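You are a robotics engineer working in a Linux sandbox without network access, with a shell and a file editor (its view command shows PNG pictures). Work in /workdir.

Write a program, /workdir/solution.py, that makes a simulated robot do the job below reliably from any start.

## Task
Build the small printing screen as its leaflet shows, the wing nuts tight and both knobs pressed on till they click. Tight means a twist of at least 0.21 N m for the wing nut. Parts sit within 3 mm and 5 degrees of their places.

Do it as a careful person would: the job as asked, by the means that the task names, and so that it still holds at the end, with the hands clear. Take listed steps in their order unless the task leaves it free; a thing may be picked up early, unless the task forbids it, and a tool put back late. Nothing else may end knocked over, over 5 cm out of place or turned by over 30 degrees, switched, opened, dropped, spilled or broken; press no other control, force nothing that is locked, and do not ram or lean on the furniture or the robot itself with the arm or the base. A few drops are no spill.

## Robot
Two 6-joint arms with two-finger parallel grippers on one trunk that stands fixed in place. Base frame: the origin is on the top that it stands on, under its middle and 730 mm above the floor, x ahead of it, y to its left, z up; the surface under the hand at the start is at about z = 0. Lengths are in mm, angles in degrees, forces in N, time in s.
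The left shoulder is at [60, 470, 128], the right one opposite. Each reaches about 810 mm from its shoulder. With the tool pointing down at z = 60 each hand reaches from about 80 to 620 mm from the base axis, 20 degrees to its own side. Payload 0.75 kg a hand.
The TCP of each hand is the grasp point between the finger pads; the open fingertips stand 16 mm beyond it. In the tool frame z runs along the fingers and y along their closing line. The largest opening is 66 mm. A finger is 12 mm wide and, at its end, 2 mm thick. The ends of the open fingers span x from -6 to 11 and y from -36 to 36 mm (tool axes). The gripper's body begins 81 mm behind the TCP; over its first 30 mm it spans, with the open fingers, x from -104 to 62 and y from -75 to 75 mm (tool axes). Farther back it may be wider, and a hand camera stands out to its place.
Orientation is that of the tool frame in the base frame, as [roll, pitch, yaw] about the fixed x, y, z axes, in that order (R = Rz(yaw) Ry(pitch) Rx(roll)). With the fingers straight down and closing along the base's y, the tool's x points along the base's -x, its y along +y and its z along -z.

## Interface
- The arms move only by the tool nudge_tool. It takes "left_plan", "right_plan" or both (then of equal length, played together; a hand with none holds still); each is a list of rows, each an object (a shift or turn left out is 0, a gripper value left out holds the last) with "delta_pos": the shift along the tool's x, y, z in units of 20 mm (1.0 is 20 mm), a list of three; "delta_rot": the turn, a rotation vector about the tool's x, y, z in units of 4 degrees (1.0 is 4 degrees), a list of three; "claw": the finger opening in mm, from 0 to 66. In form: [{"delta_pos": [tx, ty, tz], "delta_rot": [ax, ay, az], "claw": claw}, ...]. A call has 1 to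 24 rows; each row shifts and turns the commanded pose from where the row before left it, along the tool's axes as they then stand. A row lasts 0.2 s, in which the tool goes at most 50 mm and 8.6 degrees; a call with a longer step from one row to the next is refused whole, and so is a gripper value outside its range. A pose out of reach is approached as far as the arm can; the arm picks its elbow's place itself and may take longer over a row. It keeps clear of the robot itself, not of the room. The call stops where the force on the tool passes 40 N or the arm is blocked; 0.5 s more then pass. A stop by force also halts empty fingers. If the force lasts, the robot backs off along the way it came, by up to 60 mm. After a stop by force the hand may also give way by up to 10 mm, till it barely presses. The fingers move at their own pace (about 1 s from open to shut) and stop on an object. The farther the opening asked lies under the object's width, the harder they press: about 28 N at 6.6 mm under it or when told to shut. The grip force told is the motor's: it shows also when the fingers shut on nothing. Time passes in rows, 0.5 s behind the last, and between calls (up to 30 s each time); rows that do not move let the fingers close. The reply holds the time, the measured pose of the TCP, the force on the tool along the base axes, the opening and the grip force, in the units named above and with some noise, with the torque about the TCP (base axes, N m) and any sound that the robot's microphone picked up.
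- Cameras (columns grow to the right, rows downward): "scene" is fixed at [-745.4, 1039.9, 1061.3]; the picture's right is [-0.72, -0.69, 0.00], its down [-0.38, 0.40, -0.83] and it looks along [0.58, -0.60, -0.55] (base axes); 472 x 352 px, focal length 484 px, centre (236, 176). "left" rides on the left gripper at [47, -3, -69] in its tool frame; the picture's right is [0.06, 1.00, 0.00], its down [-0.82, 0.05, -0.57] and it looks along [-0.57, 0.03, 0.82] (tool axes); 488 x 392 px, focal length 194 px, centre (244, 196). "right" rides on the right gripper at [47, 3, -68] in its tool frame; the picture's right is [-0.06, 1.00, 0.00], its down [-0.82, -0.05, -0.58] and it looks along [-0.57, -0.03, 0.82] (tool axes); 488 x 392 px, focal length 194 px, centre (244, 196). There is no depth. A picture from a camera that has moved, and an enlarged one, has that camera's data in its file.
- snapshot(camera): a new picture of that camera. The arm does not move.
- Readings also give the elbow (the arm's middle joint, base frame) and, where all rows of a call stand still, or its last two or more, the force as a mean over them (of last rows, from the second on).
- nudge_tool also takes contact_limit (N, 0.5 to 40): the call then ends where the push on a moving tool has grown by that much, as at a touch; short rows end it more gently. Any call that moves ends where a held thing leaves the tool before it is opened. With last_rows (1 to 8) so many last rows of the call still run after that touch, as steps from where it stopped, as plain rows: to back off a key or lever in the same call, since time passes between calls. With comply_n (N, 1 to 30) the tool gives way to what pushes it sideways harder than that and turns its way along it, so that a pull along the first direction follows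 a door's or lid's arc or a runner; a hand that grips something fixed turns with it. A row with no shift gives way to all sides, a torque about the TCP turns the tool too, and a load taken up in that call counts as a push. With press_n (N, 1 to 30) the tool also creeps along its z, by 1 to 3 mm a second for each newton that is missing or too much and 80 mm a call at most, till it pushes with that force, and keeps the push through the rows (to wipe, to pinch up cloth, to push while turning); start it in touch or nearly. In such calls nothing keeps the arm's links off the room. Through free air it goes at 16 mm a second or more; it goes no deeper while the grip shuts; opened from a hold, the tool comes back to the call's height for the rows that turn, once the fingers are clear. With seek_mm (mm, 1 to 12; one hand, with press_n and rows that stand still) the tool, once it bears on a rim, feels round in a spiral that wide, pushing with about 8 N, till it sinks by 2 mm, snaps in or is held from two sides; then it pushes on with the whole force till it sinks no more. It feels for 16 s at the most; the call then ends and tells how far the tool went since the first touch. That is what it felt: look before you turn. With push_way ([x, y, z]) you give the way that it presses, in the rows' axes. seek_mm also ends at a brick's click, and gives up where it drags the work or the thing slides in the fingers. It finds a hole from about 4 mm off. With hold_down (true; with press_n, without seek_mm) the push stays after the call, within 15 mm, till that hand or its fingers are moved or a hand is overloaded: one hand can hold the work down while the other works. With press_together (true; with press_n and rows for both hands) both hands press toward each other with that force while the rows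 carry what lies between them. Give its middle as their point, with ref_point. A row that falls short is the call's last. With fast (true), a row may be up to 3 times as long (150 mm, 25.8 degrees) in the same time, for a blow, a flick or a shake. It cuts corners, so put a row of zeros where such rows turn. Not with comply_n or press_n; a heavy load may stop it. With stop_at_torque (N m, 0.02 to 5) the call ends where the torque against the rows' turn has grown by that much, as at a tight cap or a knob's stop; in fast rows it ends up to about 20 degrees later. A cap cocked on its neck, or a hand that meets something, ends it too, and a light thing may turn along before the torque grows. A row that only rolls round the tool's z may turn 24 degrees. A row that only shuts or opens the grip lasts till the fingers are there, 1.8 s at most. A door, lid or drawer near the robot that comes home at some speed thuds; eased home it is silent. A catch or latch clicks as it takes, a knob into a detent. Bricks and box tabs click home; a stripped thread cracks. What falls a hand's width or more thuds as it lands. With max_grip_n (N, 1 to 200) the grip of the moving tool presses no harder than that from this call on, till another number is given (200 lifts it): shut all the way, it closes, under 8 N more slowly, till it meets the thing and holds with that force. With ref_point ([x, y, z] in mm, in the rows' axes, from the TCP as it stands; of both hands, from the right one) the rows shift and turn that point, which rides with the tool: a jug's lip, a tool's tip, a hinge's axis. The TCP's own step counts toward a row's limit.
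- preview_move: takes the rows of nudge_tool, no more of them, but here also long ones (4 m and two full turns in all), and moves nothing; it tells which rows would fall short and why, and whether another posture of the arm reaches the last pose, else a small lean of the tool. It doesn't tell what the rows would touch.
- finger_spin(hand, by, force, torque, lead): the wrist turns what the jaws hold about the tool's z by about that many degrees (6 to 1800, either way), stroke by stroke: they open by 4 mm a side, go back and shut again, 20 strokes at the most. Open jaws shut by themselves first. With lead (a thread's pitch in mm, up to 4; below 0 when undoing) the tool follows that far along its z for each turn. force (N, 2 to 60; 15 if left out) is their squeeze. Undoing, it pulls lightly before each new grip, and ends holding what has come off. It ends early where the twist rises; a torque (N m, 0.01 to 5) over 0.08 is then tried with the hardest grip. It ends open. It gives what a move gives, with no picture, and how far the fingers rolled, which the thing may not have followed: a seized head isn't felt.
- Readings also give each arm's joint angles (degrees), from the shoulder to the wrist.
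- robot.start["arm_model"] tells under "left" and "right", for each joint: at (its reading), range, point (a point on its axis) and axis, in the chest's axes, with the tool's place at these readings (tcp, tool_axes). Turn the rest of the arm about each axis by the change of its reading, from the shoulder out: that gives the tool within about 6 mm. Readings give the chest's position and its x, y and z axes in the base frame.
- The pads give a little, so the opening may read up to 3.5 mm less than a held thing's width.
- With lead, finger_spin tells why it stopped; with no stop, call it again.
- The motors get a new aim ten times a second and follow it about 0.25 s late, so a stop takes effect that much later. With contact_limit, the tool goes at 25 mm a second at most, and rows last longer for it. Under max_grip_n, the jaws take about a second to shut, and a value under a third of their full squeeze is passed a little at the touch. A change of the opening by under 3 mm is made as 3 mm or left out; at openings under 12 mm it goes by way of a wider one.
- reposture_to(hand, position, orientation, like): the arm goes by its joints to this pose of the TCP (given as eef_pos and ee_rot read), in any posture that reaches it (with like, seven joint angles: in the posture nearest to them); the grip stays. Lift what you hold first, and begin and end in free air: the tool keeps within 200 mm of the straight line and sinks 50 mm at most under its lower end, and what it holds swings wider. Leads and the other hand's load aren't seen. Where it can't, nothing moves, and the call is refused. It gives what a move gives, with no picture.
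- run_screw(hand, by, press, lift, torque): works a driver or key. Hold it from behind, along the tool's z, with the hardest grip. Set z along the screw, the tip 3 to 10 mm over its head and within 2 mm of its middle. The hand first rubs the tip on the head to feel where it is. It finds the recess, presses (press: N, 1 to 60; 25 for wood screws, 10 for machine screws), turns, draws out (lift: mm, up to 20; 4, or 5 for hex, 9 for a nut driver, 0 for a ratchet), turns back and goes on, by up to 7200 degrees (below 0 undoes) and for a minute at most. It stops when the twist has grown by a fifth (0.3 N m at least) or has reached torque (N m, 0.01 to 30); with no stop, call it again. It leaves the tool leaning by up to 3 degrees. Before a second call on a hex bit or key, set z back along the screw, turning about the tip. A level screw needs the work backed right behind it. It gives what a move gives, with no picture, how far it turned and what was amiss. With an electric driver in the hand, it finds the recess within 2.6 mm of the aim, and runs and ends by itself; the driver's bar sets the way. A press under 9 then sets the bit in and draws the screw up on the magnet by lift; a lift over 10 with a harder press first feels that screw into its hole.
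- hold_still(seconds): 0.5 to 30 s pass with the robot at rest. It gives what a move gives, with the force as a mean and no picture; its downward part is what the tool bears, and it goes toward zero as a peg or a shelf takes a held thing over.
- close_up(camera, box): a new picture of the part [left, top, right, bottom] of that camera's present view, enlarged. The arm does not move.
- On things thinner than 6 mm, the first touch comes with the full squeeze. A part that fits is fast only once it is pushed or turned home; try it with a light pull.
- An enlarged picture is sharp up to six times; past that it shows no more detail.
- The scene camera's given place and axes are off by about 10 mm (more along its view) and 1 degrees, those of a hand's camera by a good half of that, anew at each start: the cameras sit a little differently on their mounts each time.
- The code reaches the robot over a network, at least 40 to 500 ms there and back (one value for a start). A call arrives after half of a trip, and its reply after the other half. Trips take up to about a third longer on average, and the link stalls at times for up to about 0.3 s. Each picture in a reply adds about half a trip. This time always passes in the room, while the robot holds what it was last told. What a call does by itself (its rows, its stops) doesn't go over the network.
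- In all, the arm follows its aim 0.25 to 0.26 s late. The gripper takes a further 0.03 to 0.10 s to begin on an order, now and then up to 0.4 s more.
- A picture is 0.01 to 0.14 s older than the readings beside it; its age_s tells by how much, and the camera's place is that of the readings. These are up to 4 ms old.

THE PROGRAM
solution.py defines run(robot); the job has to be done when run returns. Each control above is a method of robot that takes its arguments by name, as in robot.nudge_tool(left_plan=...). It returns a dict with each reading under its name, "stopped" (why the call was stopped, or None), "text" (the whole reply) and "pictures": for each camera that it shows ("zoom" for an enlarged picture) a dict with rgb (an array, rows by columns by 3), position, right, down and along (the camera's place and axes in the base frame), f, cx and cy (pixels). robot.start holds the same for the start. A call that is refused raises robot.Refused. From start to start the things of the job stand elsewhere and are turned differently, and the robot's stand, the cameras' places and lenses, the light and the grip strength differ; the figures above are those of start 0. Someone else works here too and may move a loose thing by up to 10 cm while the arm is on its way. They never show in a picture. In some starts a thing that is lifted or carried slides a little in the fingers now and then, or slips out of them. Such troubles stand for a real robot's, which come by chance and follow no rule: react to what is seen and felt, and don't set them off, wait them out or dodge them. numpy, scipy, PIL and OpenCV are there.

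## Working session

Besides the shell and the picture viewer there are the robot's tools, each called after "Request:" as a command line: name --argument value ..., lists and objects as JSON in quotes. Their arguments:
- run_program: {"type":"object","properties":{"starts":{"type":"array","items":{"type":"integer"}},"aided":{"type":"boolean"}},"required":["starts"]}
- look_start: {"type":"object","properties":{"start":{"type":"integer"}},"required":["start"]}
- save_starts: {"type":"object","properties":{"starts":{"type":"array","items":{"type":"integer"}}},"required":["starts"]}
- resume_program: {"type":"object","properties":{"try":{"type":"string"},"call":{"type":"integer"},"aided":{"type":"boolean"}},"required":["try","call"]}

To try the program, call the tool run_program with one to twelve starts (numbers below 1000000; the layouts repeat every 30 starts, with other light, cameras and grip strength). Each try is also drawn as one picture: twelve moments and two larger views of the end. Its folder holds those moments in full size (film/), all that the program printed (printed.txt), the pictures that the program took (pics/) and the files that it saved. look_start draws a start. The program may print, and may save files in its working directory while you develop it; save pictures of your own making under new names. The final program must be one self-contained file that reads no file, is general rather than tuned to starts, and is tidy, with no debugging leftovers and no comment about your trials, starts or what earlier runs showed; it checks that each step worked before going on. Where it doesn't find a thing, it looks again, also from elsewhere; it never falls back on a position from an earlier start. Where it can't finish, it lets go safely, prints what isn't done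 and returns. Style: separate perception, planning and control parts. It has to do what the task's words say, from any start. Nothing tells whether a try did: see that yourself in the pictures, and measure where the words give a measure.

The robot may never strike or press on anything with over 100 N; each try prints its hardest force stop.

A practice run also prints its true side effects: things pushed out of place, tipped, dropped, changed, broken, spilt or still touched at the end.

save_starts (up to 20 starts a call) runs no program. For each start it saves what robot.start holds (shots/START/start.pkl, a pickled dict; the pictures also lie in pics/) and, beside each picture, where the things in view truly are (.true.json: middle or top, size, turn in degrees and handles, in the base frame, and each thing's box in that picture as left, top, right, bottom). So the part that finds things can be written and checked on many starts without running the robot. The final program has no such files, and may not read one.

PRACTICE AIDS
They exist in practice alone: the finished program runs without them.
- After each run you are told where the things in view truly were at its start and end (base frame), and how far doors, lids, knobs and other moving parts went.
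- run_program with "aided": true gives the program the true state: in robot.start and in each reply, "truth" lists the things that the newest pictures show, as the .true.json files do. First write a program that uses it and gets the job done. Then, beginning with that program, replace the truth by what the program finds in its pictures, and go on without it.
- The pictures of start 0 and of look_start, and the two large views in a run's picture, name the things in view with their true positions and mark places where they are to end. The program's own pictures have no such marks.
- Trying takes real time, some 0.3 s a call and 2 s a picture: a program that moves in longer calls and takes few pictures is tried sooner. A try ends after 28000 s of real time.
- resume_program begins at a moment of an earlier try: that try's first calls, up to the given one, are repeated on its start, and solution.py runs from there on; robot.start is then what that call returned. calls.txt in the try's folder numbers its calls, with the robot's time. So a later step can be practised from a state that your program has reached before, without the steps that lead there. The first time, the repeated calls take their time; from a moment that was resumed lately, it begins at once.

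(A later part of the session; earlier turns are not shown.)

```bash
cd /workdir; cat > /tmp/e1.py <<'EOF'
import sys; sys.path.insert(0,'/workdir/dev')
from ed import *
method('f_paths.py','from_feet','''
def from_feet(X):
    """How far each point stays from the arms' feet."""
    beyond = np.c_[X[:, 0] - 105, np.abs(np.abs(X[:, 1]) - 470) - 32, X[:, 2] - 53]
    return np.linalg.norm(np.maximum(beyond, 0), axis=1) - 55


@functools.lru_cache(maxsize=64)
def hand_balls(half_opening):
    """Centres and radii of balls round the hand that the robot keeps off its own body."""
    balls = [(0, half_opening, -5, 23), (0, half_opening + 4, -47, 40), (0, 55, -98, 37), (-85, 0, -135, 45), (68, 0, -89, 9)]
    balls = np.array([(x, way * y, z, radius) for x, y, z, radius in balls for way in (1, -1)], float)
    return balls[:, :3], balls[:, 3]
''')
sub('f_paths.py',"the table, the robot's trunk and feet, the leaflet","the table, the robot's mast and feet, the leaflet")
method('f_paths.py','clearance','''
    def clearance(self, side, q, load):
        """How far the arm and its load stay from all that; `load` is points in the tool's frame, a fingertip's first."""
        T, points, _ = chain(side, q)
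        hand, carried = apply(T, self.HAND), apply(T, load)
        shoulder_back = SHOULDER[side] + rot_z(q[0]) @ rot_y(q[1]) @ (-25, 0, 320)
        X = np.vstack([hand, carried, points[3] + (40, 0, 0)])
        right, left, front = self.leaflet
        leaflet = np.max([X[:, 1] - left - 10, right - 10 - X[:, 1], front + 0.5 * X[:, 2] - X[:, 0], X[:, 2] - 290], axis=0)
        return min(hand[:, 2].min() - 4, leaflet.min(), hand[:, 1].min() - self.wall - 8, points[3, 1] - self.wall - 60,
                   shoulder_back[1] - self.wall - 15, carried[:, 1].min() - self.wall,
                   np.hypot(X[:, 0], X[:, 1]).min() - 68, from_feet(carried).min(), self.from_body(side, q, T, load[0, 1]))

    def from_body(self, side, q, tool, half_opening):
        """How far the arm is from where the robot, going by its readings, stops it short of its own body."""
        read = q - self.joint_offsets[side]
        inward = read[0] * JOINT_SIGN[side][0]
        centres, radii = hand_balls(round(half_opening))
        tool = forward(side, read) if radius_of(side, tool[:3, 3]) < 330 else tool
        return min((from_feet(apply(tool, centres)) - radii).min(), 5 * (64 + inward), 5 * (75.3 - inward))
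''')
method('f_paths.py','posture','''
    def posture(self, side, tool, margin=7.0, opening=30):
        """The joint angles for a pose that the arm can take freely, else None."""
        q = solve_joints(side, tool)
        if q is None or not within_limits(q - self.joint_offsets[side], margin):
            return None
        return q if self.clearance(side, q, fingertips(opening)) > margin else None
''')
sub('g_grips.py',''', gap_to_blocks(hand[hand[:, 2] < 70], blocks) - 3, from_feet(fingers) - 79)''',''', gap_to_blocks(hand[hand[:, 2] < 70], blocks) - 3)''')
sub('g_grips.py','''def strain(room, side, tool, rise=CARRY_HEIGHT):''','''def strain(room, side, tool, rise=CARRY_HEIGHT, opening=30):''')
sub('g_grips.py','''    q = room.posture(side, tool, 3)
    if q is None or not room.reachable(side, shift(z=rise) @ tool, 3):''','''    q = room.posture(side, tool, 3, opening)
    if q is None or room.posture(side, shift(z=rise) @ tool, 3, opening) is None:''')
sub('g_grips.py','''strain(room, side, tool, 15) + 0.3''','''strain(room, side, tool, 15, 66) + 0.3''')
sub('g_plan.py','''cost = strain(self.room, side, tool, rise)''','''cost = strain(self.room, side, tool, rise, opening)''')
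sub('g_plan.py','''            failures = sum(norm(pose_error(tool, failed)) < 9 for failed in self.failed_poses)
''','''            failures = sum(norm(pose_error(tool, failed)) < reach for failed, reach in self.failed_poses)
''')
sub('j_job.py','''        except (Missed, Blocked):
            self.learn_from_failure(transfer, origin, lifted)
''','''        except (Missed, Blocked) as trouble:
            self.learn_from_failure(transfer, origin, lifted, isinstance(trouble, Blocked))
''')
sub('j_job.py','''    def learn_from_failure(self, transfer, origin, lifted):
        """Makes that grip and seat less favoured, and marks the place where a small part may have been left."""
        part, planner = transfer.part, self.planner
        planner.failed_poses.append(transfer.grip.tool_for(origin))
''','''    def learn_from_failure(self, transfer, origin, lifted, blocked):
        """Makes that grip and seat less favoured, and marks the place where a small part may have been left.

        Where the hand did not get to the part, grips that are much like this one are less favoured too.
        """
        part, planner = transfer.part, self.planner
        planner.failed_poses += [(transfer.grip.tool_for(origin), reach) for reach in (9, 16, 26)[:3 if blocked and not lifted else 1]]
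''')
sub('h_arm.py','''def read_pose(''','''class OutOfReach(Blocked):
    """A move was not begun, as the arm would not get there."""


def read_pose(''')
sub('h_arm.py','raise Blocked("a pose is out of reach")','raise OutOfReach("a pose is out of reach")')
sub('h_arm.py','raise Blocked("a move would fall short")','raise OutOfReach("a move would fall short")')
method('i_skills.py','rise','''
    def rise(self, height=CARRY_HEIGHT):
        """Goes straight up or, where the arm can't, up and toward the middle of its reach."""
        arm = self.arm
        if not arm.in_step:
            arm.sync()
        goal = self.raised(arm.tool, height)
        away = unit((sweet_spot(self.side) - goal[:3, 3]) * (1, 1, 0))
        for aside in (0, 10, 25, 60) if goal[2, 3] > arm.tool[2, 3] + 4 else ():
            with contextlib.suppress(*[OutOfReach] * (aside < 60)):
                return arm.line(shift(*aside * away) @ goal)
''')
sub('f_paths.py','''def survey_poses(''','''def sweet_spot(side):
    """The place on the table where this arm works most easily."""
    return from_shoulder(side, 32, 370, 0)[:3, 3]


def survey_poses(''')
sub('g_plan.py','''        sweet = from_shoulder(side, 32, 370, 0)[:2, 3]
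        cost = np.linalg.norm(SPOTS - sweet, axis=1)''','''        cost = np.linalg.norm(SPOTS - sweet_spot(side)[:2], axis=1)''')
EOF
python3 /tmp/e1.py; cat > /tmp/e2.py <<'EOF'
import sys; sys.path.insert(0,'/workdir/dev')
from ed import *
method('i_skills.py','rise','''
    def rise(self, height=CARRY_HEIGHT):
        """Goes straight up or, where the arm can't, up and toward the middle of its reach."""
        arm = self.arm
        if not arm.in_step:
            arm.sync()
        goal = self.raised(arm.tool, height)
        if goal[2, 3] < arm.tool[2, 3] + 4:
            return
        away = unit((sweet_spot(self.side) - goal[:3, 3]) * (1, 1, 0))
        for aside in (0, 10, 25, 60):
            try:
                return arm.line(shift(*aside * away) @ goal)
            except OutOfReach:
                continue
        raise Blocked("the hand can't rise")
''')
EOF
python3 /tmp/e2.py; grep -n "TIP\b" src/*.py | grep -v FINGERTIP; python3 dev/build.py lib; cd dev; ls /tmp/world* 2>/dev/null; (time OMP_NUM_THREADS=1 python3 world.py) > /tmp/world_new.txt 2>&1; cut -c1-200 /tmp/world_new.txt
```

```text
src/h_arm.py:142:    def swing(self, goal, step=40.0, rest=0, claw=None, load=TIP):
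/tmp/world.txt
0 11s | Lm1 Lm2 | Rm3 Rp10 Lm3 | Lm2 Lm2 Lm10 | Re25 Re28 Re32 Rm5 Rm8 Rp8 Lm6 | Rm0 Rp0 Lm0
1 31s | Lm2 Lp7 Rm5 | Rm2 Lm18 | <l 47,48,18> Lm2 Lm2 Lm10 Lp4 Rm0 | Re28 Re92 Re27 Re27 Rm6 Rm8 Rp8 Lm6 Rp10 Lm7 | Rm8 Rm9
2 35s | Lm3 Lm5 | Rm10 Rp32 Lm30 | <l 26,-31,80> Lm2 Lm3 Lm11 Lp4 Rm0 | Re95 Re37 Re28 Re94 Rm5 Rm5 Rp8 Lm5 Rp9 Lm6 | Rm0 Rp1 Lm1
3 29s | Lm3 Lm4 | Lm12 Rm32 | <l 33,-31,-6> Lm3 Lm3 Lm9 Lm17 | Re28 Re32 Re28 Re27 Rm5 Rm7 Rp8 Lm6 Rp10 Lm7 | Rm9 Rm10
4 29s | Lm3 Lm22 | Rm3 Rp4 Lm1 | <l -43,-32,4> Lm2 Lm4 Lm13 Lp4 Rm1 | Re30 Re27 Rm4 Rm8 | Rm0 Rp4 Lm1
6 15s | Lm1 Lm5 | Rm2 Rp8 Lm2 | Lm2 Lm3 Lm11 Lm19 | Re26 Re33 Re94 Re31 Rm6 Rm6 Rp10 Lm5 Rp9 Lm7 | Rm1 Lm8
5 41s | Lm3 Lm11 | Rm14 Rp56 Lm51 | <l 54,-80,1> Lm2 Lm2 Lm10 Lm18 | Re29 Re31 Re97 Re27 Rm6 Rm7 Rp8 Lm6 | Rm8 Rm9
7 25s | Lm2 Lm11 | Rm3 Rp5 Lm2 | <l 2,-8,22> Lm2 Lm3 Lm10 Lp4 Rm1 | Re29 Re27 Re94 Rm7 Rm12 Rp7 Lm6 | Rm7 Rm9
9 15s | Lm5 Lm14 | Rm2 Rm13 | Lm1 Lm2 Lp3 Rm0 Lp4 Rm0 | Re28 Re95 Re29 Re26 Rm5 Rm7 Rm8 | Rm1 Rm11
8 33s | Lm3 Lp7 Rm4 | Rm4 Rm20 | <l 20,25,3> Lm3 Lm3 Lm10 | Re29 Re25 Re32 Re28 Rm6 Rm7 Rp7 Lm6 Rp10 Lm7 | Rm8 Rm9
10 12s | Lm3 Lm15 | Rm2 Rm16 | Lm2 Lm3 Lm18 Lp4 Rm0 | Re30 Re27 Re32 Rm5 Rm6 Rm9 Re85 Re27 Rp9 Lm8 | Rm0 Rm9
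11 23s | Lm2 Lm6 | Rm3 Rp5 Lm3 | Lm2 Lm2 Lm14 Lp4 Rm0 | Re32 Re97 Re30 Re155 Re28 Rm4 Rm7 Rp7 Lm6 Rp9 Lm7 | Lm8 Lm17
13 25s | Lm2 Lm11 | Rm6 Rm23 | <l -43,-51,-61> Lm2 Lm3 Lm17 Lp80 Lm17 | Re29 Re29 Le92 Rm5 Lm6 Rm6 | Rm12 Rm25
12 41s | Lm2 Lm4 | Rm4 Rm13 | <l -5,-53,2> Lm2 Lm5 Lm9 Lm18 | Re26 Re26 Re92 Re29 Re97 Rm4 Rm5 Rp9 Lm6 Rp9 Lm7 | Rm0 Rm18
14 28s | Lm11 <r 88,84,6> Lm2 | Rm4 Rp17 Lm3 | Lm3 Lm3 Lm10 Lm17 | Re29 Re27 Re91 Re30 Rm4 Rm5 Rp7 Lm5 Rp9 Lm7 | Rm0 Rp2 Lm0
15 31s | Lm2 Lm10 | Rm4 Rp59 Lm2 | <r 19,-9,6> Lm2 Lm2 Lm10 Lp4 Rm0 | Re29 Re25 Re28 Re36 Rm5 Rm6 Rp6 Lm5 Rp9 Lm6 | Rm0 Rp2 Lm0
16 25s | Lm4 Lp5 Rm2 | Rm9 Rm11 | <r 29,14,-19> Lm3 Lm3 Lm10 Lm18 | Re26 Re31 Re28 Rm6 Rm8 Rp9 Lm6 | Rm8 Rm10
17 25s | Lm4 Rm16 | Rm3 Rm10 | <r 76,94,-5> Lm1 Lm1 Lm11 Lp5 Rm3 | Re31 Re27 Re27 Rm4 Rm8 Rp9 Lm6 | Rm0 Rp34 Rm17
18 10s | Lm8 Lm10 | Rm2 Rm15 | Lm1 Lm2 Lm16 Lp3 Rm0 | Re25 Re26 Re26 Rm7 Rm7 Rp9 Lm6 | Rm0 Rm19
20 12s | Lm2 Lm6 | Rm3 Lm8 | Lm2 Lm3 Lm11 Lm18 | Re31 Re26 Re28 Re27 Rm6 Rm7 Rp8 Lm5 Rp11 Lm6 | Rm0 Rm26
19 31s | Lm3 Lm12 | Rm9 Rm29 | <r 19,-13,76> Lm2 Lm3 Lm11 Lp4 Rm0 | Re26 Re28 Re32 Rm5 Rm5 Rp8 Lm5 | Rm1 Rm17
21 31s | Lm1 Lm11 | Rm8 Rm14 | <l -42,-23,27> Lm2 Lm5 Lm11 Lp6 Rm3 | Re28 Re27 Re27 Re96 Rm6 Rm9 Rp7 Lm5 Rp11 Lm8 | Rm0 Rm19
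22 30s | Lm2 Lm11 | Rm1 Rm23 | <l -9,-10,-12> Lm3 Lm3 Lm5 Lm18 | Re27 Re31 Re44 Re38 Rm5 Rm8 Rp10 Lm7 Rp11 Lm7 | Rm3 Rm20
23 34s | Lm2 Lm16 | Rm0 Rm5 | <r -26,21,7> Lm2 Lm5 Lm9 Lp3 Rm0 | Re29 Re32 Re156 Re29 Rm4 Rm4 Rp9 Lm6 | Rm0 Rm12
24 27s | Lm3 Lm7 | Rm12 Lm20 | <r 68,-9,-33> Lm2 Lm2 Lm10 Lm18 | Re25 Re32 Re31 Re26 Rm6 Rm7 Rp8 Lm6 Rp10 Lm7 | Rm8 Rm9
25 34s | Rm7 Rp79 Rm3 | Rm2 <r 99,228,0> Rm1 | Lm1 Lm4 Lm8 Lp3 Rm0 | Re25 Re25 Re27 Re152 Re27 Rm4 Rm6 Rp9 Lm6 Rp9 Lm7 | Rm0 Rm9
26 38s | Lm3 Lp8 Rm7 | Rm2 Rp10 Lm8 | <l -58,-36,-27> Lm2 Lm5 Lm11 Lp6 Rm3 | Re27 Re27 Re155 Re27 Rm7 Rm10 Rp7 Lm5 | Rm0 Rm17
27 13s | Lm3 Lp75 Rm3 | Rm6 Lm13 | Lm2 Lm3 Lm12 Lp3 Rm0 | Re25 Re30 Re32 Re29 Rm7 Rm8 Rp9 Lm6 Rp9 Lm8 | Rm1 Rm3
29 20s | Lm2 Lm6 | Rm0 Lm15 | <l 68,-31,28> Lm2 Lm2 Lm10 Lm18 | Re27 Re27 Rm6 Rm9 | Rm8 Rm9
28 28s | Lm4 Rm10 | Rm8 Rp38 Rm37 | <r 69,-13,-13> Lm1 Lm2 Lm9 | Re29 Re31 Re27 Re94 Rm6 Rm7 Rp8 Lm6 Rp10 Lm7 | Rm9 Rm10

real	6m34.493s
user	12m53.388s
sys	0m0.370s
```

```bash
cd /workdir; python3 dev/build.py dev/few.py dev/wrap.py; cat dev/few.py; df -h /workdir | tail -1
```

```text
MOST_SETBACKS=8
/dev/vda        252G  8.8G   73G  11% /
```

Request:
run_program --starts '[26,27,29,9,10,25,17,5]'

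```text
start 26: the program ran to its end; ended at 2766 s after 1776 calls; force stops 0; side effects: none; picture: runs/066_start26/film.png
truly, at the start (base frame, mm): stencil panel middle [408.0, 36.0, 15.0], turned -153.0 degrees; long frame bar middle [421.0, 228.0, 10.0], turned 5.0 degrees; short frame bar middle [470.0, -162.0, 16.0], turned 3.0 degrees; long frame bar middle [504.0, 291.0, 10.0], turned 178.0 degrees; short frame bar middle [463.0, -234.0, 16.0], turned -175.0 degrees; washer middle [409.0, 452.0, 18.0], turned -82.0 degrees; washer middle [417.0, 393.0, 18.0], turned -82.0 degrees; washer middle [478.0, 462.0, 18.0], turned -82.0 degrees; washer middle [486.0, 402.0, 18.0], turned -82.0 degrees; lifting knob middle [195.0, -268.0, 15.0], turned 59.0 degrees; lifting knob middle [406.0, -370.0, 15.0], turned -83.0 degrees; wing nut middle [296.0, -410.0, 7.0], turned 145.0 degrees; wing nut middle [268.0, -179.0, 7.0], turned 69.0 degrees; wing nut middle [133.0, -351.0, 7.0], turned 97.0 degrees; screen leaflet middle [684.0, 20.0, 133.0], turned -90.0 degrees; washer rest middle [448.0, 427.0, 9.0], turned -82.0 degrees
truly, at the end (base frame, mm): stencil panel middle [344.0, 13.0, 15.0], turned 179.0 degrees; long frame bar middle [342.0, -72.0, 12.0], turned 179.0 degrees; short frame bar middle [460.0, 11.0, 18.0], turned 89.0 degrees; long frame bar middle [346.0, 100.0, 12.0], turned 179.0 degrees; short frame bar middle [228.0, 17.0, 18.0], turned -92.0 degrees; washer middle [458.0, -75.0, 23.0], turned 156.0 degrees; washer middle [226.0, -70.0, 23.0], turned -100.0 degrees; washer middle [462.0, 97.0, 23.0], turned -87.0 degrees; lifting knob middle [228.0, 17.0, 37.0], turned 60.0 degrees; lifting knob middle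 [460.0, 11.0, 37.0], turned -85.0 degrees; wing nut middle [226.0, -70.0, 33.0], turned -37.0 degrees; wing nut middle [230.0, 102.0, 33.0], turned 48.0 degrees; wing nut middle [458.0, -75.0, 33.0], turned -18.0 degrees; wing nut middle [462.0, 97.0, 33.0], turned 82.0 degrees; washer rest middle [448.0, 427.0, 9.0], turned -82.0 degrees; can middle [450.0, 568.0, 68.0], turned -90.0 degrees
truly, parts that move: glue can nozzle slides from 0 (shut) to 3 (open) mm: -0 at the start, -0 to -0 on the way, -0 at the end

start 27: the program ran to its end; ended at 2898 s after 1901 calls; force stops 0; side effects: none; picture: runs/066_start27/film.png
truly, at the start (base frame, mm): stencil panel middle [295.0, -32.0, 15.0], turned -1.0 degrees; long frame bar middle [417.0, 234.0, 10.0], turned 8.0 degrees; short frame bar middle [409.0, 125.0, 16.0], turned -6.0 degrees; long frame bar middle [99.0, 103.0, 10.0], turned 90.0 degrees; short frame bar middle [510.0, -124.0, 16.0], turned 79.0 degrees; washer middle [390.0, 394.0, 18.0], turned -59.0 degrees; washer middle [421.0, 343.0, 18.0], turned -59.0 degrees; washer middle [450.0, 430.0, 18.0], turned -59.0 degrees; washer middle [481.0, 379.0, 18.0], turned -59.0 degrees; lifting knob middle [354.0, -213.0, 15.0], turned 78.0 degrees; lifting knob middle [428.0, -177.0, 15.0], turned 87.0 degrees; wing nut middle [271.0, -250.0, 7.0], turned 140.0 degrees; wing nut middle [328.0, -396.0, 7.0], turned -136.0 degrees; wing nut middle [383.0, -422.0, 7.0], turned 109.0 degrees; wing nut middle [394.0, -293.0, 7.0], turned 55.0 degrees; screen leaflet middle [676.0, -15.0, 133.0], turned -91.0 degrees
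truly, at the end (base frame, mm): stencil panel middle [282.0, -47.0, 15.0], turned -5.0 degrees; long frame bar middle [290.0, 39.0, 12.0], turned -5.0 degrees; short frame bar middle [397.0, -58.0, 18.0], turned 85.0 degrees; long frame bar middle [274.0, -133.0, 12.0], turned 175.0 degrees; short frame bar middle [166.0, -37.0, 18.0], turned 85.0 degrees; washer middle [389.0, -143.0, 23.0], turned -107.0 degrees; washer middle [405.0, 28.0, 23.0], turned -157.0 degrees; lifting knob middle [397.0, -58.0, 37.0], turned 104.0 degrees; lifting knob middle [166.0, -37.0, 37.0], turned 145.0 degrees; wing nut middle [406.0, 28.0, 33.0], turned 76.0 degrees; wing nut middle [390.0, -143.0, 33.0], turned -90.0 degrees; washer rest middle [436.0, 386.0, 9.0], turned -59.0 degrees; can middle [450.0, 568.0, 68.0], turned -90.0 degrees; calico middle [298.0, 623.0, 1.0], its own corners [[214.0, 711.0, 1.0], [209.0, 544.0, 1.0], [376.0, 537.0, 1.0], [382.0, 704.0, 1.0]], 100% lying open; tray middle [460.0, 668.0, 10.0], turned -90.0 degrees
truly, parts that move: glue can nozzle slides from 0 (shut) to 3 (open) mm: -0 at the start, -0 to -0 on the way, -0 at the end
Trying again: the hand rests on something.
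Trying again: the hand rests on something.
Trying again: a short bar is not where it was.
Trying again: the hand fell short of a pose.

start 29: the program ran to its end; ended at 1931 s after 1494 calls; force stops 0; side effects: none; picture: runs/066_start29/film.png
truly, at the start (base frame, mm): stencil panel middle [232.0, 31.0, 15.0], turned -28.0 degrees; long frame bar middle [425.0, 223.0, 10.0], turned 4.0 degrees; short frame bar middle [458.0, 16.0, 16.0], turned -95.0 degrees; long frame bar middle [434.0, 313.0, 10.0], turned -1.0 degrees; short frame bar middle [307.0, -469.0, 16.0], turned 172.0 degrees; washer middle [328.0, 479.0, 18.0], turned -125.0 degrees; washer middle [293.0, 430.0, 18.0], turned -125.0 degrees; washer middle [385.0, 439.0, 18.0], turned -125.0 degrees; washer middle [351.0, 390.0, 18.0], turned -125.0 degrees; lifting knob middle [527.0, -270.0, 15.0], turned -65.0 degrees; lifting knob middle [371.0, -169.0, 15.0], turned 156.0 degrees; wing nut middle [535.0, -345.0, 7.0], turned -84.0 degrees; wing nut middle [338.0, -368.0, 7.0], turned -166.0 degrees; washer rest middle [339.0, 434.0, 9.0], turned -125.0 degrees; screen leaflet middle [684.0, 20.0, 133.0], turned -90.0 degrees
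truly, at the end (base frame, mm): stencil panel middle [303.0, -4.0, 15.0], turned -2.0 degrees; long frame bar middle [301.0, -90.0, 12.0], turned 178.0 degrees; short frame bar middle [188.0, -1.0, 18.0], turned -92.0 degrees; long frame bar middle [306.0, 82.0, 12.0], turned -2.0 degrees; short frame bar middle [419.0, -7.0, 18.0], turned -92.0 degrees; washer middle [417.0, -93.0, 23.0], turned 21.0 degrees; washer middle [422.0, 79.0, 23.0], turned -169.0 degrees; lifting knob middle [419.0, -7.0, 37.0], turned -35.0 degrees; lifting knob middle [188.0, -1.0, 37.0], turned 154.0 degrees; wing nut middle [190.0, 85.0, 33.0], turned 45.0 degrees; wing nut middle [422.0, 79.0, 33.0], turned -103.0 degrees; wing nut middle [417.0, -93.0, 33.0], turned -16.0 degrees; washer rest middle [339.0, 434.0, 9.0], turned -125.0 degrees; can middle [450.0, 568.0, 68.0], turned -90.0 degrees; calico middle [298.0, 623.0, 1.0], its own corners [[215.0, 711.0, 1.0], [210.0, 544.0, 1.0], [376.0, 537.0, 1.0], [382.0, 704.0, 1.0]], 100% lying open; tray middle [460.0, 668.0, 10.0], turned -90.0 degrees
truly, parts that move: glue can nozzle slides from 0 (shut) to 3 (open) mm: -0 at the start, -0 to -0 on the way, -0 at the end

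start 9: the program ran to its end; ended at 2991 s after 2260 calls; force stops 0; side effects: none; picture: runs/066_start9/film.png
truly, at the start (base frame, mm): stencil panel middle [362.0, -45.0, 15.0], turned -79.0 degrees; long frame bar middle [340.0, 152.0, 10.0], turned 6.0 degrees; short frame bar middle [431.0, -241.0, 16.0], turned 2.0 degrees; long frame bar middle [368.0, 231.0, 10.0], turned -176.0 degrees; short frame bar middle [361.0, -385.0, 16.0], turned -39.0 degrees; washer middle [280.0, 377.0, 18.0], turned -77.0 degrees; washer middle [293.0, 318.0, 18.0], turned -77.0 degrees; washer middle [348.0, 393.0, 18.0], turned -77.0 degrees; washer middle [362.0, 334.0, 18.0], turned -77.0 degrees; lifting knob middle [266.0, -522.0, 15.0], turned -128.0 degrees; lifting knob middle [624.0, -437.0, 15.0], turned -138.0 degrees; wing nut middle [172.0, -363.0, 7.0], turned 146.0 degrees; wing nut middle [155.0, -310.0, 7.0], turned -114.0 degrees; wing nut middle [541.0, -307.0, 7.0], turned 65.0 degrees; screen leaflet middle [664.0, -22.0, 133.0], turned -91.0 degrees; washer rest middle [321.0, 355.0, 9.0], turned -77.0 degrees
truly, at the end (base frame, mm): stencil panel middle [357.0, -52.0, 15.0], turned -80.0 degrees; long frame bar middle [272.0, -67.0, 12.0], turned -80.0 degrees; short frame bar middle [338.0, 62.0, 18.0], turned -170.0 degrees; long frame bar middle [442.0, -37.0, 12.0], turned -80.0 degrees; short frame bar middle [376.0, -166.0, 18.0], turned 10.0 degrees; washer middle [292.0, -181.0, 23.0], turned -18.0 degrees; washer middle [423.0, 77.0, 23.0], turned -118.0 degrees; lifting knob middle [376.0, -166.0, 37.0], turned -82.0 degrees; lifting knob middle [338.0, 62.0, 37.0], turned -81.0 degrees; wing nut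 middle [423.0, 77.0, 33.0], turned 55.0 degrees; wing nut middle [292.0, -181.0, 33.0], turned -4.0 degrees; wing nut middle [253.0, 48.0, 33.0], turned -8.0 degrees; glue can nozzle middle [450.0, 518.0, 147.0], slid to -0.0 (shut 0.0, open 3.0); can middle [450.0, 518.0, 68.0], turned -90.0 degrees; washer rest middle [321.0, 355.0, 9.0], turned -77.0 degrees
truly, parts that move: glue can nozzle slides from 0 (shut) to 3 (open) mm: -0 at the start, -0 to -0 on the way, -0 at the end
Trying again: a pose is out of reach.
Trying again: stopped in row 6 (right hand): the held thing left the tool; the commanded pose is now the measured one.
Trying again: stopped in row 1 (right hand): the held thing left the tool; the commanded pose is now the measured one.

start 10: the program ran to its end; ended at 2432 s after 1934 calls; force stops 0; side effects: none; picture: runs/066_start10/film.png
truly, at the start (base frame, mm): stencil panel middle [313.0, -61.0, 15.0], turned -93.0 degrees; long frame bar middle [393.0, 128.0, 10.0], turned 4.0 degrees; short frame bar middle [483.0, -46.0, 16.0], turned 89.0 degrees; long frame bar middle [349.0, 211.0, 10.0], turned 8.0 degrees; short frame bar middle [429.0, -395.0, 16.0], turned -165.0 degrees; washer middle [292.0, 377.0, 18.0], turned -107.0 degrees; washer middle [275.0, 320.0, 18.0], turned -107.0 degrees; washer middle [359.0, 357.0, 18.0], turned -107.0 degrees; washer middle [342.0, 300.0, 18.0], turned -107.0 degrees; lifting knob middle [492.0, -498.0, 15.0], turned -34.0 degrees; lifting knob middle [309.0, -518.0, 15.0], turned 142.0 degrees; wing nut middle [163.0, -592.0, 7.0], turned 16.0 degrees; wing nut middle [152.0, -261.0, 7.0], turned -105.0 degrees; wing nut middle [384.0, -530.0, 7.0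], turned 176.0 degrees; wing nut middle [465.0, -191.0, 7.0], turned -97.0 degrees; screen leaflet middle [647.0, -16.0, 133.0], turned -89.0 degrees
truly, at the end (base frame, mm): stencil panel middle [313.0, -54.0, 15.0], turned -95.0 degrees; long frame bar middle [398.0, -61.0, 12.0], turned 85.0 degrees; short frame bar middle [322.0, 63.0, 18.0], turned -5.0 degrees; long frame bar middle [227.0, -46.0, 12.0], turned -95.0 degrees; short frame bar middle [303.0, -169.0, 18.0], turned 175.0 degrees; washer middle [217.0, -162.0, 23.0], turned -122.0 degrees; washer middle [408.0, 55.0, 23.0], turned -143.0 degrees; washer middle [389.0, -177.0, 23.0], turned 171.0 degrees; lifting knob middle [303.0, -169.0, 37.0], turned 18.0 degrees; lifting knob middle [322.0, 63.0, 37.0], turned -157.0 degrees; wing nut middle [408.0, 55.0, 33.0], turned 77.0 degrees; wing nut middle [217.0, -162.0, 33.0], turned -21.0 degrees; wing nut middle [389.0, -176.0, 33.0], turned -15.0 degrees; wing nut middle [236.0, 69.0, 33.0], turned -38.0 degrees; glue can nozzle middle [450.0, 468.0, 147.0], slid to -0.0 (shut 0.0, open 3.0); can middle [450.0, 468.0, 68.0], turned -90.0 degrees
truly, parts that move: glue can nozzle slides from 0 (shut) to 3 (open) mm: -0 at the start, -0 to -0 on the way, -0 at the end
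Trying again: stopped in row 7 (right hand): the held thing left the tool; the commanded pose is now the measured one.
Trying again: stopped in row 7 (right hand): the held thing left the tool; the commanded pose is now the measured one.
Trying again: stopped in row 6 (right hand): the held thing left the tool; the commanded pose is now the measured one.
Trying again: stopped in row 5 (right hand): the held thing left the tool; the commanded pose is now the measured one.

start 25: the program ran to its end; ended at 2112 s after 1622 calls; force stops 0; side effects: none; picture: runs/066_start25/film.png
truly, at the start (base frame, mm): stencil panel middle [221.0, -228.0, 15.0], turned 170.0 degrees; long frame bar middle [402.0, -8.0, 10.0], turned -21.0 degrees; short frame bar middle [467.0, -262.0, 16.0], turned -112.0 degrees; long frame bar middle [380.0, 111.0, 10.0], turned -1.0 degrees; short frame bar middle [252.0, -666.0, 16.0], turned 165.0 degrees; washer middle [208.0, 260.0, 18.0], turned -95.0 degrees; washer middle [203.0, 200.0, 18.0], turned -95.0 degrees; washer middle [277.0, 254.0, 18.0], turned -95.0 degrees; washer middle [273.0, 195.0, 18.0], turned -95.0 degrees; lifting knob middle [400.0, -612.0, 15.0], turned 130.0 degrees; lifting knob middle [372.0, -448.0, 15.0], turned -42.0 degrees; wing nut middle [322.0, -523.0, 7.0], turned -8.0 degrees; wing nut middle [190.0, -412.0, 7.0], turned -154.0 degrees; wing nut middle [270.0, -447.0, 7.0], turned 146.0 degrees; wing nut middle [484.0, -631.0, 7.0], turned -35.0 degrees; glue can nozzle middle [450.0, 368.0, 147.0], slid to -0.0 (shut 0.0, open 3.0)
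truly, at the end (base frame, mm): stencil panel middle [318.0, 7.0, 15.0], turned 170.0 degrees; long frame bar middle [303.0, -78.0, 12.0], turned -10.0 degrees; short frame bar middle [432.0, -13.0, 18.0], turned -100.0 degrees; long frame bar middle [332.0, 92.0, 12.0], turned -10.0 degrees; short frame bar middle [203.0, 27.0, 18.0], turned -100.0 degrees; washer middle [446.0, 72.0, 23.0], turned -131.0 degrees; washer middle [417.0, -97.0, 23.0], turned -132.0 degrees; lifting knob middle [432.0, -13.0, 37.0], turned -150.0 degrees; lifting knob middle [203.0, 27.0, 37.0], turned 37.0 degrees; wing nut middle [218.0, 112.0, 33.0], turned 43.0 degrees; wing nut middle [447.0, 72.0, 33.0], turned 70.0 degrees; wing nut middle [189.0, -58.0, 33.0], turned -24.0 degrees; wing nut middle [418.0, -97.0, 33.0], turned -27.0 degrees; can middle [450.0, 368.0, 68.0], turned -90.0 degrees; calico middle [298.0, 423.0, 1.0], its own corners [[214.0, 511.0, 1.0], [209.0, 344.0, 1.0], [376.0, 337.0, 1.0], [382.0, 504.0, 1.0]], 100% lying open; tray middle [460.0, 468.0, 10.0], turned -90.0 degrees
truly, parts that move: glue can nozzle slides from 0 (shut) to 3 (open) mm: -0 at the start, -0 to -0 on the way, -0 at the end
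Trying again: a short bar has been turned.

start 17: the program ran to its end; ended at 2248 s after 1704 calls; force stops 0; side effects: none; picture: runs/066_start17/film.png
truly, at the start (base frame, mm): stencil panel middle [244.0, -94.0, 15.0], turned 15.0 degrees; long frame bar middle [483.0, 14.0, 10.0], turned 84.0 degrees; short frame bar middle [328.0, -322.0, 16.0], turned -10.0 degrees; long frame bar middle [304.0, 156.0, 10.0], turned -1.0 degrees; short frame bar middle [538.0, -384.0, 16.0], turned 133.0 degrees; washer middle [367.0, 316.0, 18.0], turned -68.0 degrees; washer middle [390.0, 260.0, 18.0], turned -68.0 degrees; washer middle [432.0, 342.0, 18.0], turned -68.0 degrees; washer middle [455.0, 286.0, 18.0], turned -68.0 degrees; lifting knob middle [235.0, -466.0, 15.0], turned -170.0 degrees; lifting knob middle [182.0, -610.0, 15.0], turned 71.0 degrees; wing nut middle [484.0, -217.0, 7.0], turned -82.0 degrees; wing nut middle [310.0, -259.0, 7.0], turned -29.0 degrees; wing nut middle [301.0, -494.0, 7.0], turned 0.0 degrees; washer rest middle [411.0, 301.0, 9.0], turned -68.0 degrees; screen leaflet middle [655.0, -34.0, 133.0], turned -92.0 degrees
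truly, at the end (base frame, mm): stencil panel middle [326.0, 13.0, 15.0], turned 11.0 degrees; long frame bar middle [344.0, -71.0, 12.0], turned -169.0 degrees; short frame bar middle [440.0, 37.0, 18.0], turned 102.0 degrees; long frame bar middle [309.0, 98.0, 12.0], turned 11.0 degrees; short frame bar middle [213.0, -9.0, 18.0], turned 102.0 degrees; washer middle [457.0, -48.0, 23.0], turned -110.0 degrees; washer middle [195.0, 75.0, 23.0], turned -176.0 degrees; washer middle [423.0, 120.0, 23.0], turned -150.0 degrees; lifting knob middle [213.0, -9.0, 37.0], turned -100.0 degrees; lifting knob middle [440.0, 37.0, 37.0], turned 113.0 degrees; wing nut middle [457.0, -48.0, 33.0], turned -33.0 degrees; wing nut middle [229.0, -94.0, 33.0], turned -3.0 degrees; wing nut middle [196.0, 75.0, 33.0], turned 31.0 degrees; wing nut middle [423.0, 120.0, 33.0], turned 63.0 degrees; glue can nozzle middle [450.0, 468.0, 147.0], slid to -0.0 (shut 0.0, open 3.0); can middle [450.0, 468.0, 68.0], turned -90.0 degrees
truly, parts that move: glue can nozzle slides from 0 (shut) to 3 (open) mm: -0 at the start, -0 to -0 on the way, -0 at the end
Trying again: no knob is in sight and within reach.
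Trying again: no knob is in sight and within reach.

start 5: the program ran to its end; ended at 1345 s after 1036 calls; force stops 0; side effects: none; picture: runs/066_start5/film.png
truly, at the start (base frame, mm): stencil panel middle [246.0, 80.0, 15.0], turned 179.0 degrees; long frame bar middle [372.0, 258.0, 10.0], turned 6.0 degrees; short frame bar middle [316.0, -112.0, 16.0], turned 179.0 degrees; long frame bar middle [469.0, 41.0, 10.0], turned -91.0 degrees; short frame bar middle [423.0, -212.0, 16.0], turned 159.0 degrees; washer middle [231.0, 442.0, 18.0], turned -92.0 degrees; washer middle [229.0, 382.0, 18.0], turned -92.0 degrees; washer middle [301.0, 439.0, 18.0], turned -92.0 degrees; washer middle [299.0, 379.0, 18.0], turned -92.0 degrees; lifting knob middle [362.0, -407.0, 15.0], turned 61.0 degrees; lifting knob middle [578.0, -390.0, 15.0], turned 39.0 degrees; wing nut middle [344.0, -317.0, 7.0], turned -7.0 degrees; wing nut middle [247.0, -267.0, 7.0], turned -127.0 degrees; wing nut middle [559.0, -245.0, 7.0], turned 127.0 degrees; screen leaflet middle [650.0, 45.0, 133.0], turned -93.0 degrees; washer rest middle [265.0, 410.0, 9.0], turned -92.0 degrees
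truly, at the end (base frame, mm): stencil panel middle [294.0, 3.0, 15.0], turned 179.0 degrees; long frame bar middle [296.0, 88.0, 12.0], turned -1.0 degrees; short frame bar middle [411.0, 1.0, 18.0], turned 89.0 degrees; long frame bar middle [293.0, -83.0, 12.0], turned 179.0 degrees; short frame bar middle [178.0, 4.0, 18.0], turned -91.0 degrees; washer middle [409.0, -85.0, 23.0], turned 115.0 degrees; washer middle [177.0, -82.0, 23.0], turned -92.0 degrees; washer middle [179.0, 91.0, 23.0], turned -151.0 degrees; washer middle [411.0, 87.0, 23.0], turned -122.0 degrees; lifting knob middle [362.0, -407.0, 15.0], turned 61.0 degrees; lifting knob middle [578.0, -390.0, 15.0], turned 39.0 degrees; wing nut middle [346.0, -245.0, 9.0], turned 2.0 degrees; wing nut middle [407.0, -267.0, 9.0], turned -123.0 degrees; wing nut middle [366.0, -304.0, 9.0], turned -60.0 degrees; wing nut middle [440.0, -223.0, 9.0], turned 55.0 degrees; glue can nozzle middle [450.0, 568.0, 147.0], slid to -0.0 (shut 0.0, open 3.0)
truly, parts that move: glue can nozzle slides from 0 (shut) to 3 (open) mm: -0 at the start, -0 to -0 on the way, -0 at the end
Trying again: a wing nut is not where it was.
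Trying again: a wing nut sits askew in the fingers.
Trying again: a pose is out of reach.
Trying again: a pose is out of reach.
Trying again: a pose is out of reach.
Trying again: a pose is out of reach.
Trying again: a pose is out of reach.
Trying again: a pose is out of reach.
Trying again: a pose is out of reach.
The hands are not clear yet: a pose is out of reach.
The hands are not clear yet: a pose is out of reach.
The hands are not clear yet: a pose is out of reach.
Not done: 4 of the wing nuts.
Not done: 2 of the knobs.
```

```bash
cd /workdir; grep -n "SETBACK" runs/066_start5/replies.txt | head -5; L=$(grep -n "SETBACK a wing nut sits" runs/066_start5/replies.txt | head -1 | cut -d: -f1); sed -n "$((L-42)),$((L+40))p" runs/066_start5/replies.txt | cut -c1-210
```

```text
724:# SETBACK a wing nut is not where it was
869:# SETBACK a wing nut sits askew in the fingers
914:# SETBACK a pose is out of reach
916:# SETBACK a pose is out of reach
918:# SETBACK a pose is out of reach
904 nudge r t=1188.2 n=7  p=[367.3, -306.3, 77.8] F=[4.8, 2.4, -0.4] M=[0.01, 0.15, 0.0] gap=44.8 0.1 
905 repos r t=1189.0 n=0 {'position': [369.82451023822205, -305.6159923334058, 86.58283760879542], 'orientation': [178.99906240289846, 1.022266609555153, -151.28895899133389]} p=[367.2, -306.4, 77.8] F=[3.3, 2.
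906 nudge r t=1190.5 n=4  p=[367.7, -305.2, 67.1] F=[1.4, -0.2, 2.8] M=[-0.11, 0.16, 0.03] gap=44.8 0.1 
# check wing nut 0.9 312 [-0.1  0.2 -0.2 -0.  -0.1 -0.1]
908 nudge r t=1192.6 n=5  p=[367.5, -304.4, 39.6] F=[1.1, 0.2, 2.9] M=[-0.12, 0.14, 0.03] gap=44.8 0.0 
# settled 1 0.5 [-0.1  0.1  0.   0.1 -0.1 -0.3]
909 nudge r t=1194.1 n=4  p=[369.5, -304.7, 23.8] F=[0.4, 0.7, 2.6] M=[-0.09, 0.14, 0.0] gap=44.8 0.0 
# settled 0 0.6 [-0.1  0.1  0.   0.1 -0.1 -0.3]
910 nudge r t=1195.1 n=2  p=[368.6, -305.3, 18.9] F=[-2.5, -0.8, 2.6] M=[-0.06, 0.14, 0.0] gap=44.8 0.1 
# at grip [-0.9  0.2  0.9 -0.1  0.  -0.2]
911 nudge r t=1196.4 n=2  p=[368.5, -305.4, 18.4] F=[-3.6, -1.3, 1.2] M=[0.03, -0.13, 0.02] gap=31.4 27.1 
# gripped 31.4 27.1 [-0.8  0.3  1.5 -0.  -0.1 -0.3]
913 nudge r t=1199.1 n=9  p=[367.0, -306.7, 78.2] F=[1.1, 0.1, -5.5] M=[0.09, -0.15, -0.03] gap=31.4 27.1 
915 nudge r t=1204.5 n=23  p=[359.8, -85.8, 80.6] F=[-4.5, -5.2, -0.6] M=[0.08, -0.1, -0.01] gap=31.4 26.8 
916 repos r t=1205.4 n=0 {'position': [361.18017905392816, -82.2925914287533, 88.05207609747933], 'orientation': [-178.7598009252605, 1.0240876861544863, -1.8086936859682547]} p=[359.6, -85.5, 80.7] F=[-1.7, -3
917 nudge r t=1206.9 n=4  p=[359.9, -85.0, 67.6] F=[0.4, 0.9, 2.1] M=[-0.11, 0.17, 0.0] gap=31.4 27.1 
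# panel 0.82 122 [ 0.2  0.2  0.3 -0.5  0.1  0.1]
# hold 0.9 454 [-0.2  0.3 -0.5 -0.   0.  -0.2]
# pins 1 0.83 194 [-0.2  0.2  0.   0.   0.  -0. ]
922 nudge r t=1210.6 n=7  p=[408.9, -83.6, 64.6] F=[-7.0, -6.8, -0.4] M=[0.14, -0.08, 0.0] gap=31.4 27.3 
923 nudge r t=1212.3 n=5  p=[408.0, -83.3, 54.2] F=[1.6, 0.7, 2.1] M=[-0.2, 0.1, 0.05] gap=31.4 26.4 
924 nudge r t=1214.0 n=5  p=[408.4, -84.2, 56.7] F=[-1.3, -1.5, 0.5] M=[0.05, -0.17, -0.01] gap=31.4 27.2 
# settled 2 1.14 [-0.  -0.1 -0.1  0.   0.2  0. ]
925 nudge r t=1215.0 n=2  p=[408.0, -84.6, 51.0] F=[-1.8, -1.3, 1.4] M=[-0.01, 0.06, -0.02] gap=31.4 26.6 
# offset [0. 0. 0.] landed [ 0.4 -0.2 -0. ]
926 nudge r t=1215.9 n=1  p=[408.2, -85.0, 51.0] F=[-2.3, -3.5, -1.1] M=[0.1, -0.15, 0.01] gap=31.4 26.4 
927 nudge r t=1219.8 n=16  p=[407.5, -85.5, 51.2] F=[-3.2, -3.0, -0.2] M=[0.01, -0.05, 0.03] gap=31.4 27.3 
928 nudge r t=1221.1 n=3  p=[407.2, -86.5, 56.7] F=[-0.1, 0.2, -3.1] M=[0.14, -0.12, 0.02] gap=31.4 27.2 
# hold 0.92 288 [ 2.6  0.  -0.3 -0.3  9.4  0. ]
# lifted [-2.7  1.2 12.5] washer 0.7 [-2.1  2.2 12.3] -3.1
930 nudge r t=1223.0 n=4  p=[407.5, -86.3, 66.7] F=[0.3, 0.2, -2.7] M=[0.11, -0.15, 0.04] gap=31.4 26.7 
# hold 0.91 287 [-0.  -0.  -0.   0.1 -0.1  0.1]
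# lifted [-2.5  1.4 22.5] washer 0.65 [-2.2  3.1 24.9] -2.7
932 nudge r t=1226.3 n=11  p=[408.0, -85.8, 70.2] F=[6.2, 7.0, -0.7] M=[-0.07, 0.1, 0.0] gap=31.4 27.1 
933 nudge r t=1227.6 n=3  p=[407.2, -86.0, 69.0] F=[3.1, 2.6, -0.5] M=[0.13, -0.15, -0.02] gap=31.4 26.9 
934 nudge r t=1229.1 n=4  p=[406.1, -87.1, 83.3] F=[0.4, -0.4, -3.9] M=[0.13, -0.12, -0.03] gap=31.4 27.3 
936 nudge r t=1230.7 n=4  p=[364.6, -84.9, 82.9] F=[6.2, 7.3, -0.7] M=[0.11, -0.2, 0.01] gap=31.4 27.1 
937 repos r t=1231.6 n=0 {'position': [363.59856291578905, -82.70160060040298, 100.85024661756304], 'orientation': [-178.51876712531134, 9.798504770179905, -1.4804352174165727]} p=[363.5, -85.1, 83.0] F=[3.3, 5
938 nudge r t=1233.1 n=4  p=[364.4, -84.8, 69.1] F=[1.1, 1.1, 2.1] M=[-0.09, 0.2, -0.01] gap=31.4 26.9 
# panel 0.82 148 [-0.8  0.2  0.2 -0.4  0.2  0. ]
# hold 0.9 461 [-0.1  0.   0.2 -0.2  0.1 -0.2]
# pins 1 0.96 190 [-0.2  0.1  0.   0.   0.   0. ]
# SETBACK a wing nut sits askew in the fingers
942 nudge r t=1236.0 n=4  p=[364.2, -85.5, 82.0] F=[0.9, -0.4, -3.9] M=[0.12, -0.08, -0.03] gap=31.4 27.3 
944 nudge r t=1241.5 n=23  p=[368.5, -305.5, 78.6] F=[5.8, 3.6, -0.8] M=[-0.06, 0.14, 0.02] gap=31.4 27.2 
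945 repos r t=1242.4 n=0 {'position': [370.14534327670697, -305.8515129855878, 87.62193912884825], 'orientation': [179.03820024471807, 10.30728746105998, -151.77614067243746]} p=[368.4, -305.8, 78.7] F=[5.4, 2.
946 nudge r t=1244.3 n=6  p=[367.8, -305.2, 48.4] F=[0.4, -0.1, 2.1] M=[-0.11, 0.12, 0.01] gap=31.4 27.4 
# hold 0.73 287 [-0.1  0.  -0.  -0.2 -0.2 -0.2]
948 nudge r t=1246.4 n=5  p=[366.9, -303.8, 20.5] F=[1.1, 0.6, 2.2] M=[-0.12, 0.12, 0.07] gap=31.4 27.5 
# settled 1 0.85 [-0.3  0.  -0.2  0.1  0.1 -0.5]
949 nudge r t=1247.5 n=2  p=[366.4, -304.2, 17.8] F=[-3.2, -1.8, 5.8] M=[0.03, -0.01, -0.02] gap=31.4 27.0 
# put 1 [ 1.7 -1.5 -0.6 -0.1  0.1  0.2] tilt 0.04
950 nudge r t=1248.4 n=1  p=[366.4, -304.3, 17.9] F=[-0.6, -0.4, -0.8] M=[0.02, -0.09, 0.02] gap=31.4 27.4 
951 nudge r t=1249.7 n=2  p=[366.9, -305.1, 18.1] F=[0.1, -0.9, 0.2] M=[0.03, -0.04, -0.02] gap=44.8 0.1 
953 nudge r t=1252.3 n=9  p=[367.8, -306.6, 79.5] F=[0.6, 0.0, -4.2] M=[0.1, -0.12, 0.01] gap=44.8 0.0 
954 nudge r t=1254.0 n=2  p=[367.7, -306.3, 79.7] F=[-0.4, 0.9, -0.6] M=[-0.11, 0.06, 0.03] gap=56.6 0.0 
956 nudge r t=1256.4 n=8  p=[368.6, -308.5, 132.9] F=[0.8, 0.2, -3.5] M=[0.14, -0.12, -0.01] gap=56.6 0.2 
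958 nudge r t=1258.5 n=6  p=[368.9, -389.1, 231.2] F=[0.7, -0.1, -4.0] M=[0.06, -0.13, 0.03] gap=56.6 0.1 
959 nudge l t=1259.6 n=2  p=[366.3, 399.8, 234.1] F=[0.6, 0.2, -0.3] M=[-0.03, -0.01, -0.01] gap=65.9 0.0 
961 nudge l t=1261.6 n=6  p=[347.5, 455.9, 225.8] F=[-4.6, -0.1, -2.0] M=[-0.07, -0.2, -0.05] gap=65.9 0.0 
964 nudge l t=1263.9 n=6  p=[445.8, 445.3, 223.2] F=[-5.0, -0.2, -1.7] M=[0.07, 0.17, 0.03] gap=65.9 0.1 
967 nudge l t=1266.2 n=6  p=[534.9, 439.1, 222.5] F=[-6.8, 0.6, -2.1] M=[0.07, 0.15, -0.01] gap=65.9 0.1 
970 nudge l t=1269.2 n=9  p=[477.5, 240.6, 218.8] F=[-3.4, 1.8, -1.9] M=[-0.08, 0.0, -0.03] gap=65.9 0.0 
973 nudge l t=1272.1 n=9  p=[326.7, 75.3, 221.4] F=[5.6, -7.0, 1.9] M=[0.09, 0.15, -0.05] gap=65.9 0.1 
976 nudge l t=1274.4 n=6  p=[245.3, 130.5, 222.5] F=[2.9, -5.8, 1.1] M=[-0.24, -0.05, -0.02] gap=65.9 0.0 
979 nudge l t=1277.1 n=8  p=[385.1, 264.2, 217.3] F=[1.1, -1.6, 2.5] M=[0.08, 0.11, 0.03] gap=65.9 0.0 
982 nudge l t=1279.5 n=6  p=[303.6, 319.5, 224.5] F=[5.3, -3.0, 0.4] M=[-0.14, -0.11, 0.0] gap=65.9 0.1 
985 nudge l t=1282.0 n=7  p=[201.6, 217.6, 225.8] F=[-1.1, 3.2, -1.8] M=[0.03, 0.08, 0.01] gap=65.9 0.2 
988 nudge l t=1287.3 n=21  p=[268.4, 221.2, 223.0] F=[-0.5, -1.1, -0.2] M=[0.16, 0.04, 0.0] gap=65.9 0.1 
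# view blocked a pose is out of reach
991 nudge l t=1293.3 n=24  p=[360.2, 367.5, 229.8] F=[4.6, -1.9, 0.7] M=[-0.03, -0.1, 0.0] gap=65.9 0.0 
993 nudge l t=1295.4 n=6  p=[367.3, 399.5, 231.8] F=[3.0, -1.6, -0.4] M=[-0.09, -0.1, -0.01] gap=65.9 0.0 
994 nudge r t=1296.6 n=2  p=[369.1, -390.4, 236.2] F=[-0.1, -0.7, -0.9] M=[0.04, 0.07, 0.03] gap=65.5 0.1 
996 nudge r t=1298.7 n=6  p=[348.4, -448.0, 221.7] F=[0.7, -0.6, 1.0] M=[0.04, -0.18, 0.02] gap=65.5 0.1 
999 nudge r t=1301.0 n=6  p=[448.1, -440.2, 221.5] F=[-5.4, -0.3, -2.9] M=[-0.06, 0.18, -0.01] gap=65.5 0.2 
1002 nudge r t=1303.3 n=6  p=[537.1, -433.8, 223.5] F=[-7.2, 0.3, -2.2] M=[-0.11, 0.16, 0.01] gap=65.5 0.0 
1005 nudge r t=1306.2 n=9  p=[478.3, -238.0, 220.8] F=[-1.6, -1.2, -0.5] M=[-0.03, 0.11, 0.01] gap=65.5 0.0 
1008 nudge r t=1309.1 n=9  p=[324.5, -71.2, 222.7] F=[3.1, 3.7, 0.9] M=[-0.09, 0.14, 0.02] gap=65.5 0.1 
1011 nudge r t=1311.4 n=6  p=[242.4, -125.6, 222.6] F=[4.0, 6.7, 1.2] M=[0.15, -0.02, 0.0] gap=65.5 0.0 
1014 nudge r t=1314.1 n=8  p=[387.0, -258.1, 219.6] F=[3.6, 2.8, 1.4] M=[-0.08, 0.09, 0.0] gap=65.5 0.0 
1017 nudge r t=1316.4 n=6  p=[301.6, -311.5, 221.6] F=[4.9, 3.6, 1.9] M=[0.14, -0.11, 0.01] gap=65.5 0.0 
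1020 nudge r t=1319.0 n=7  p=[193.3, -215.0, 223.3] F=[1.3, 1.4, -2.5] M=[0.19, -0.03, 0.02] gap=65.5 0.1 
1023 nudge r t=1324.3 n=21  p=[266.6, -212.1, 223.0] F=[-1.6, -0.9, 0.0] M=[-0.16, 0.04, 0.03] gap=65.5 0.0 
```

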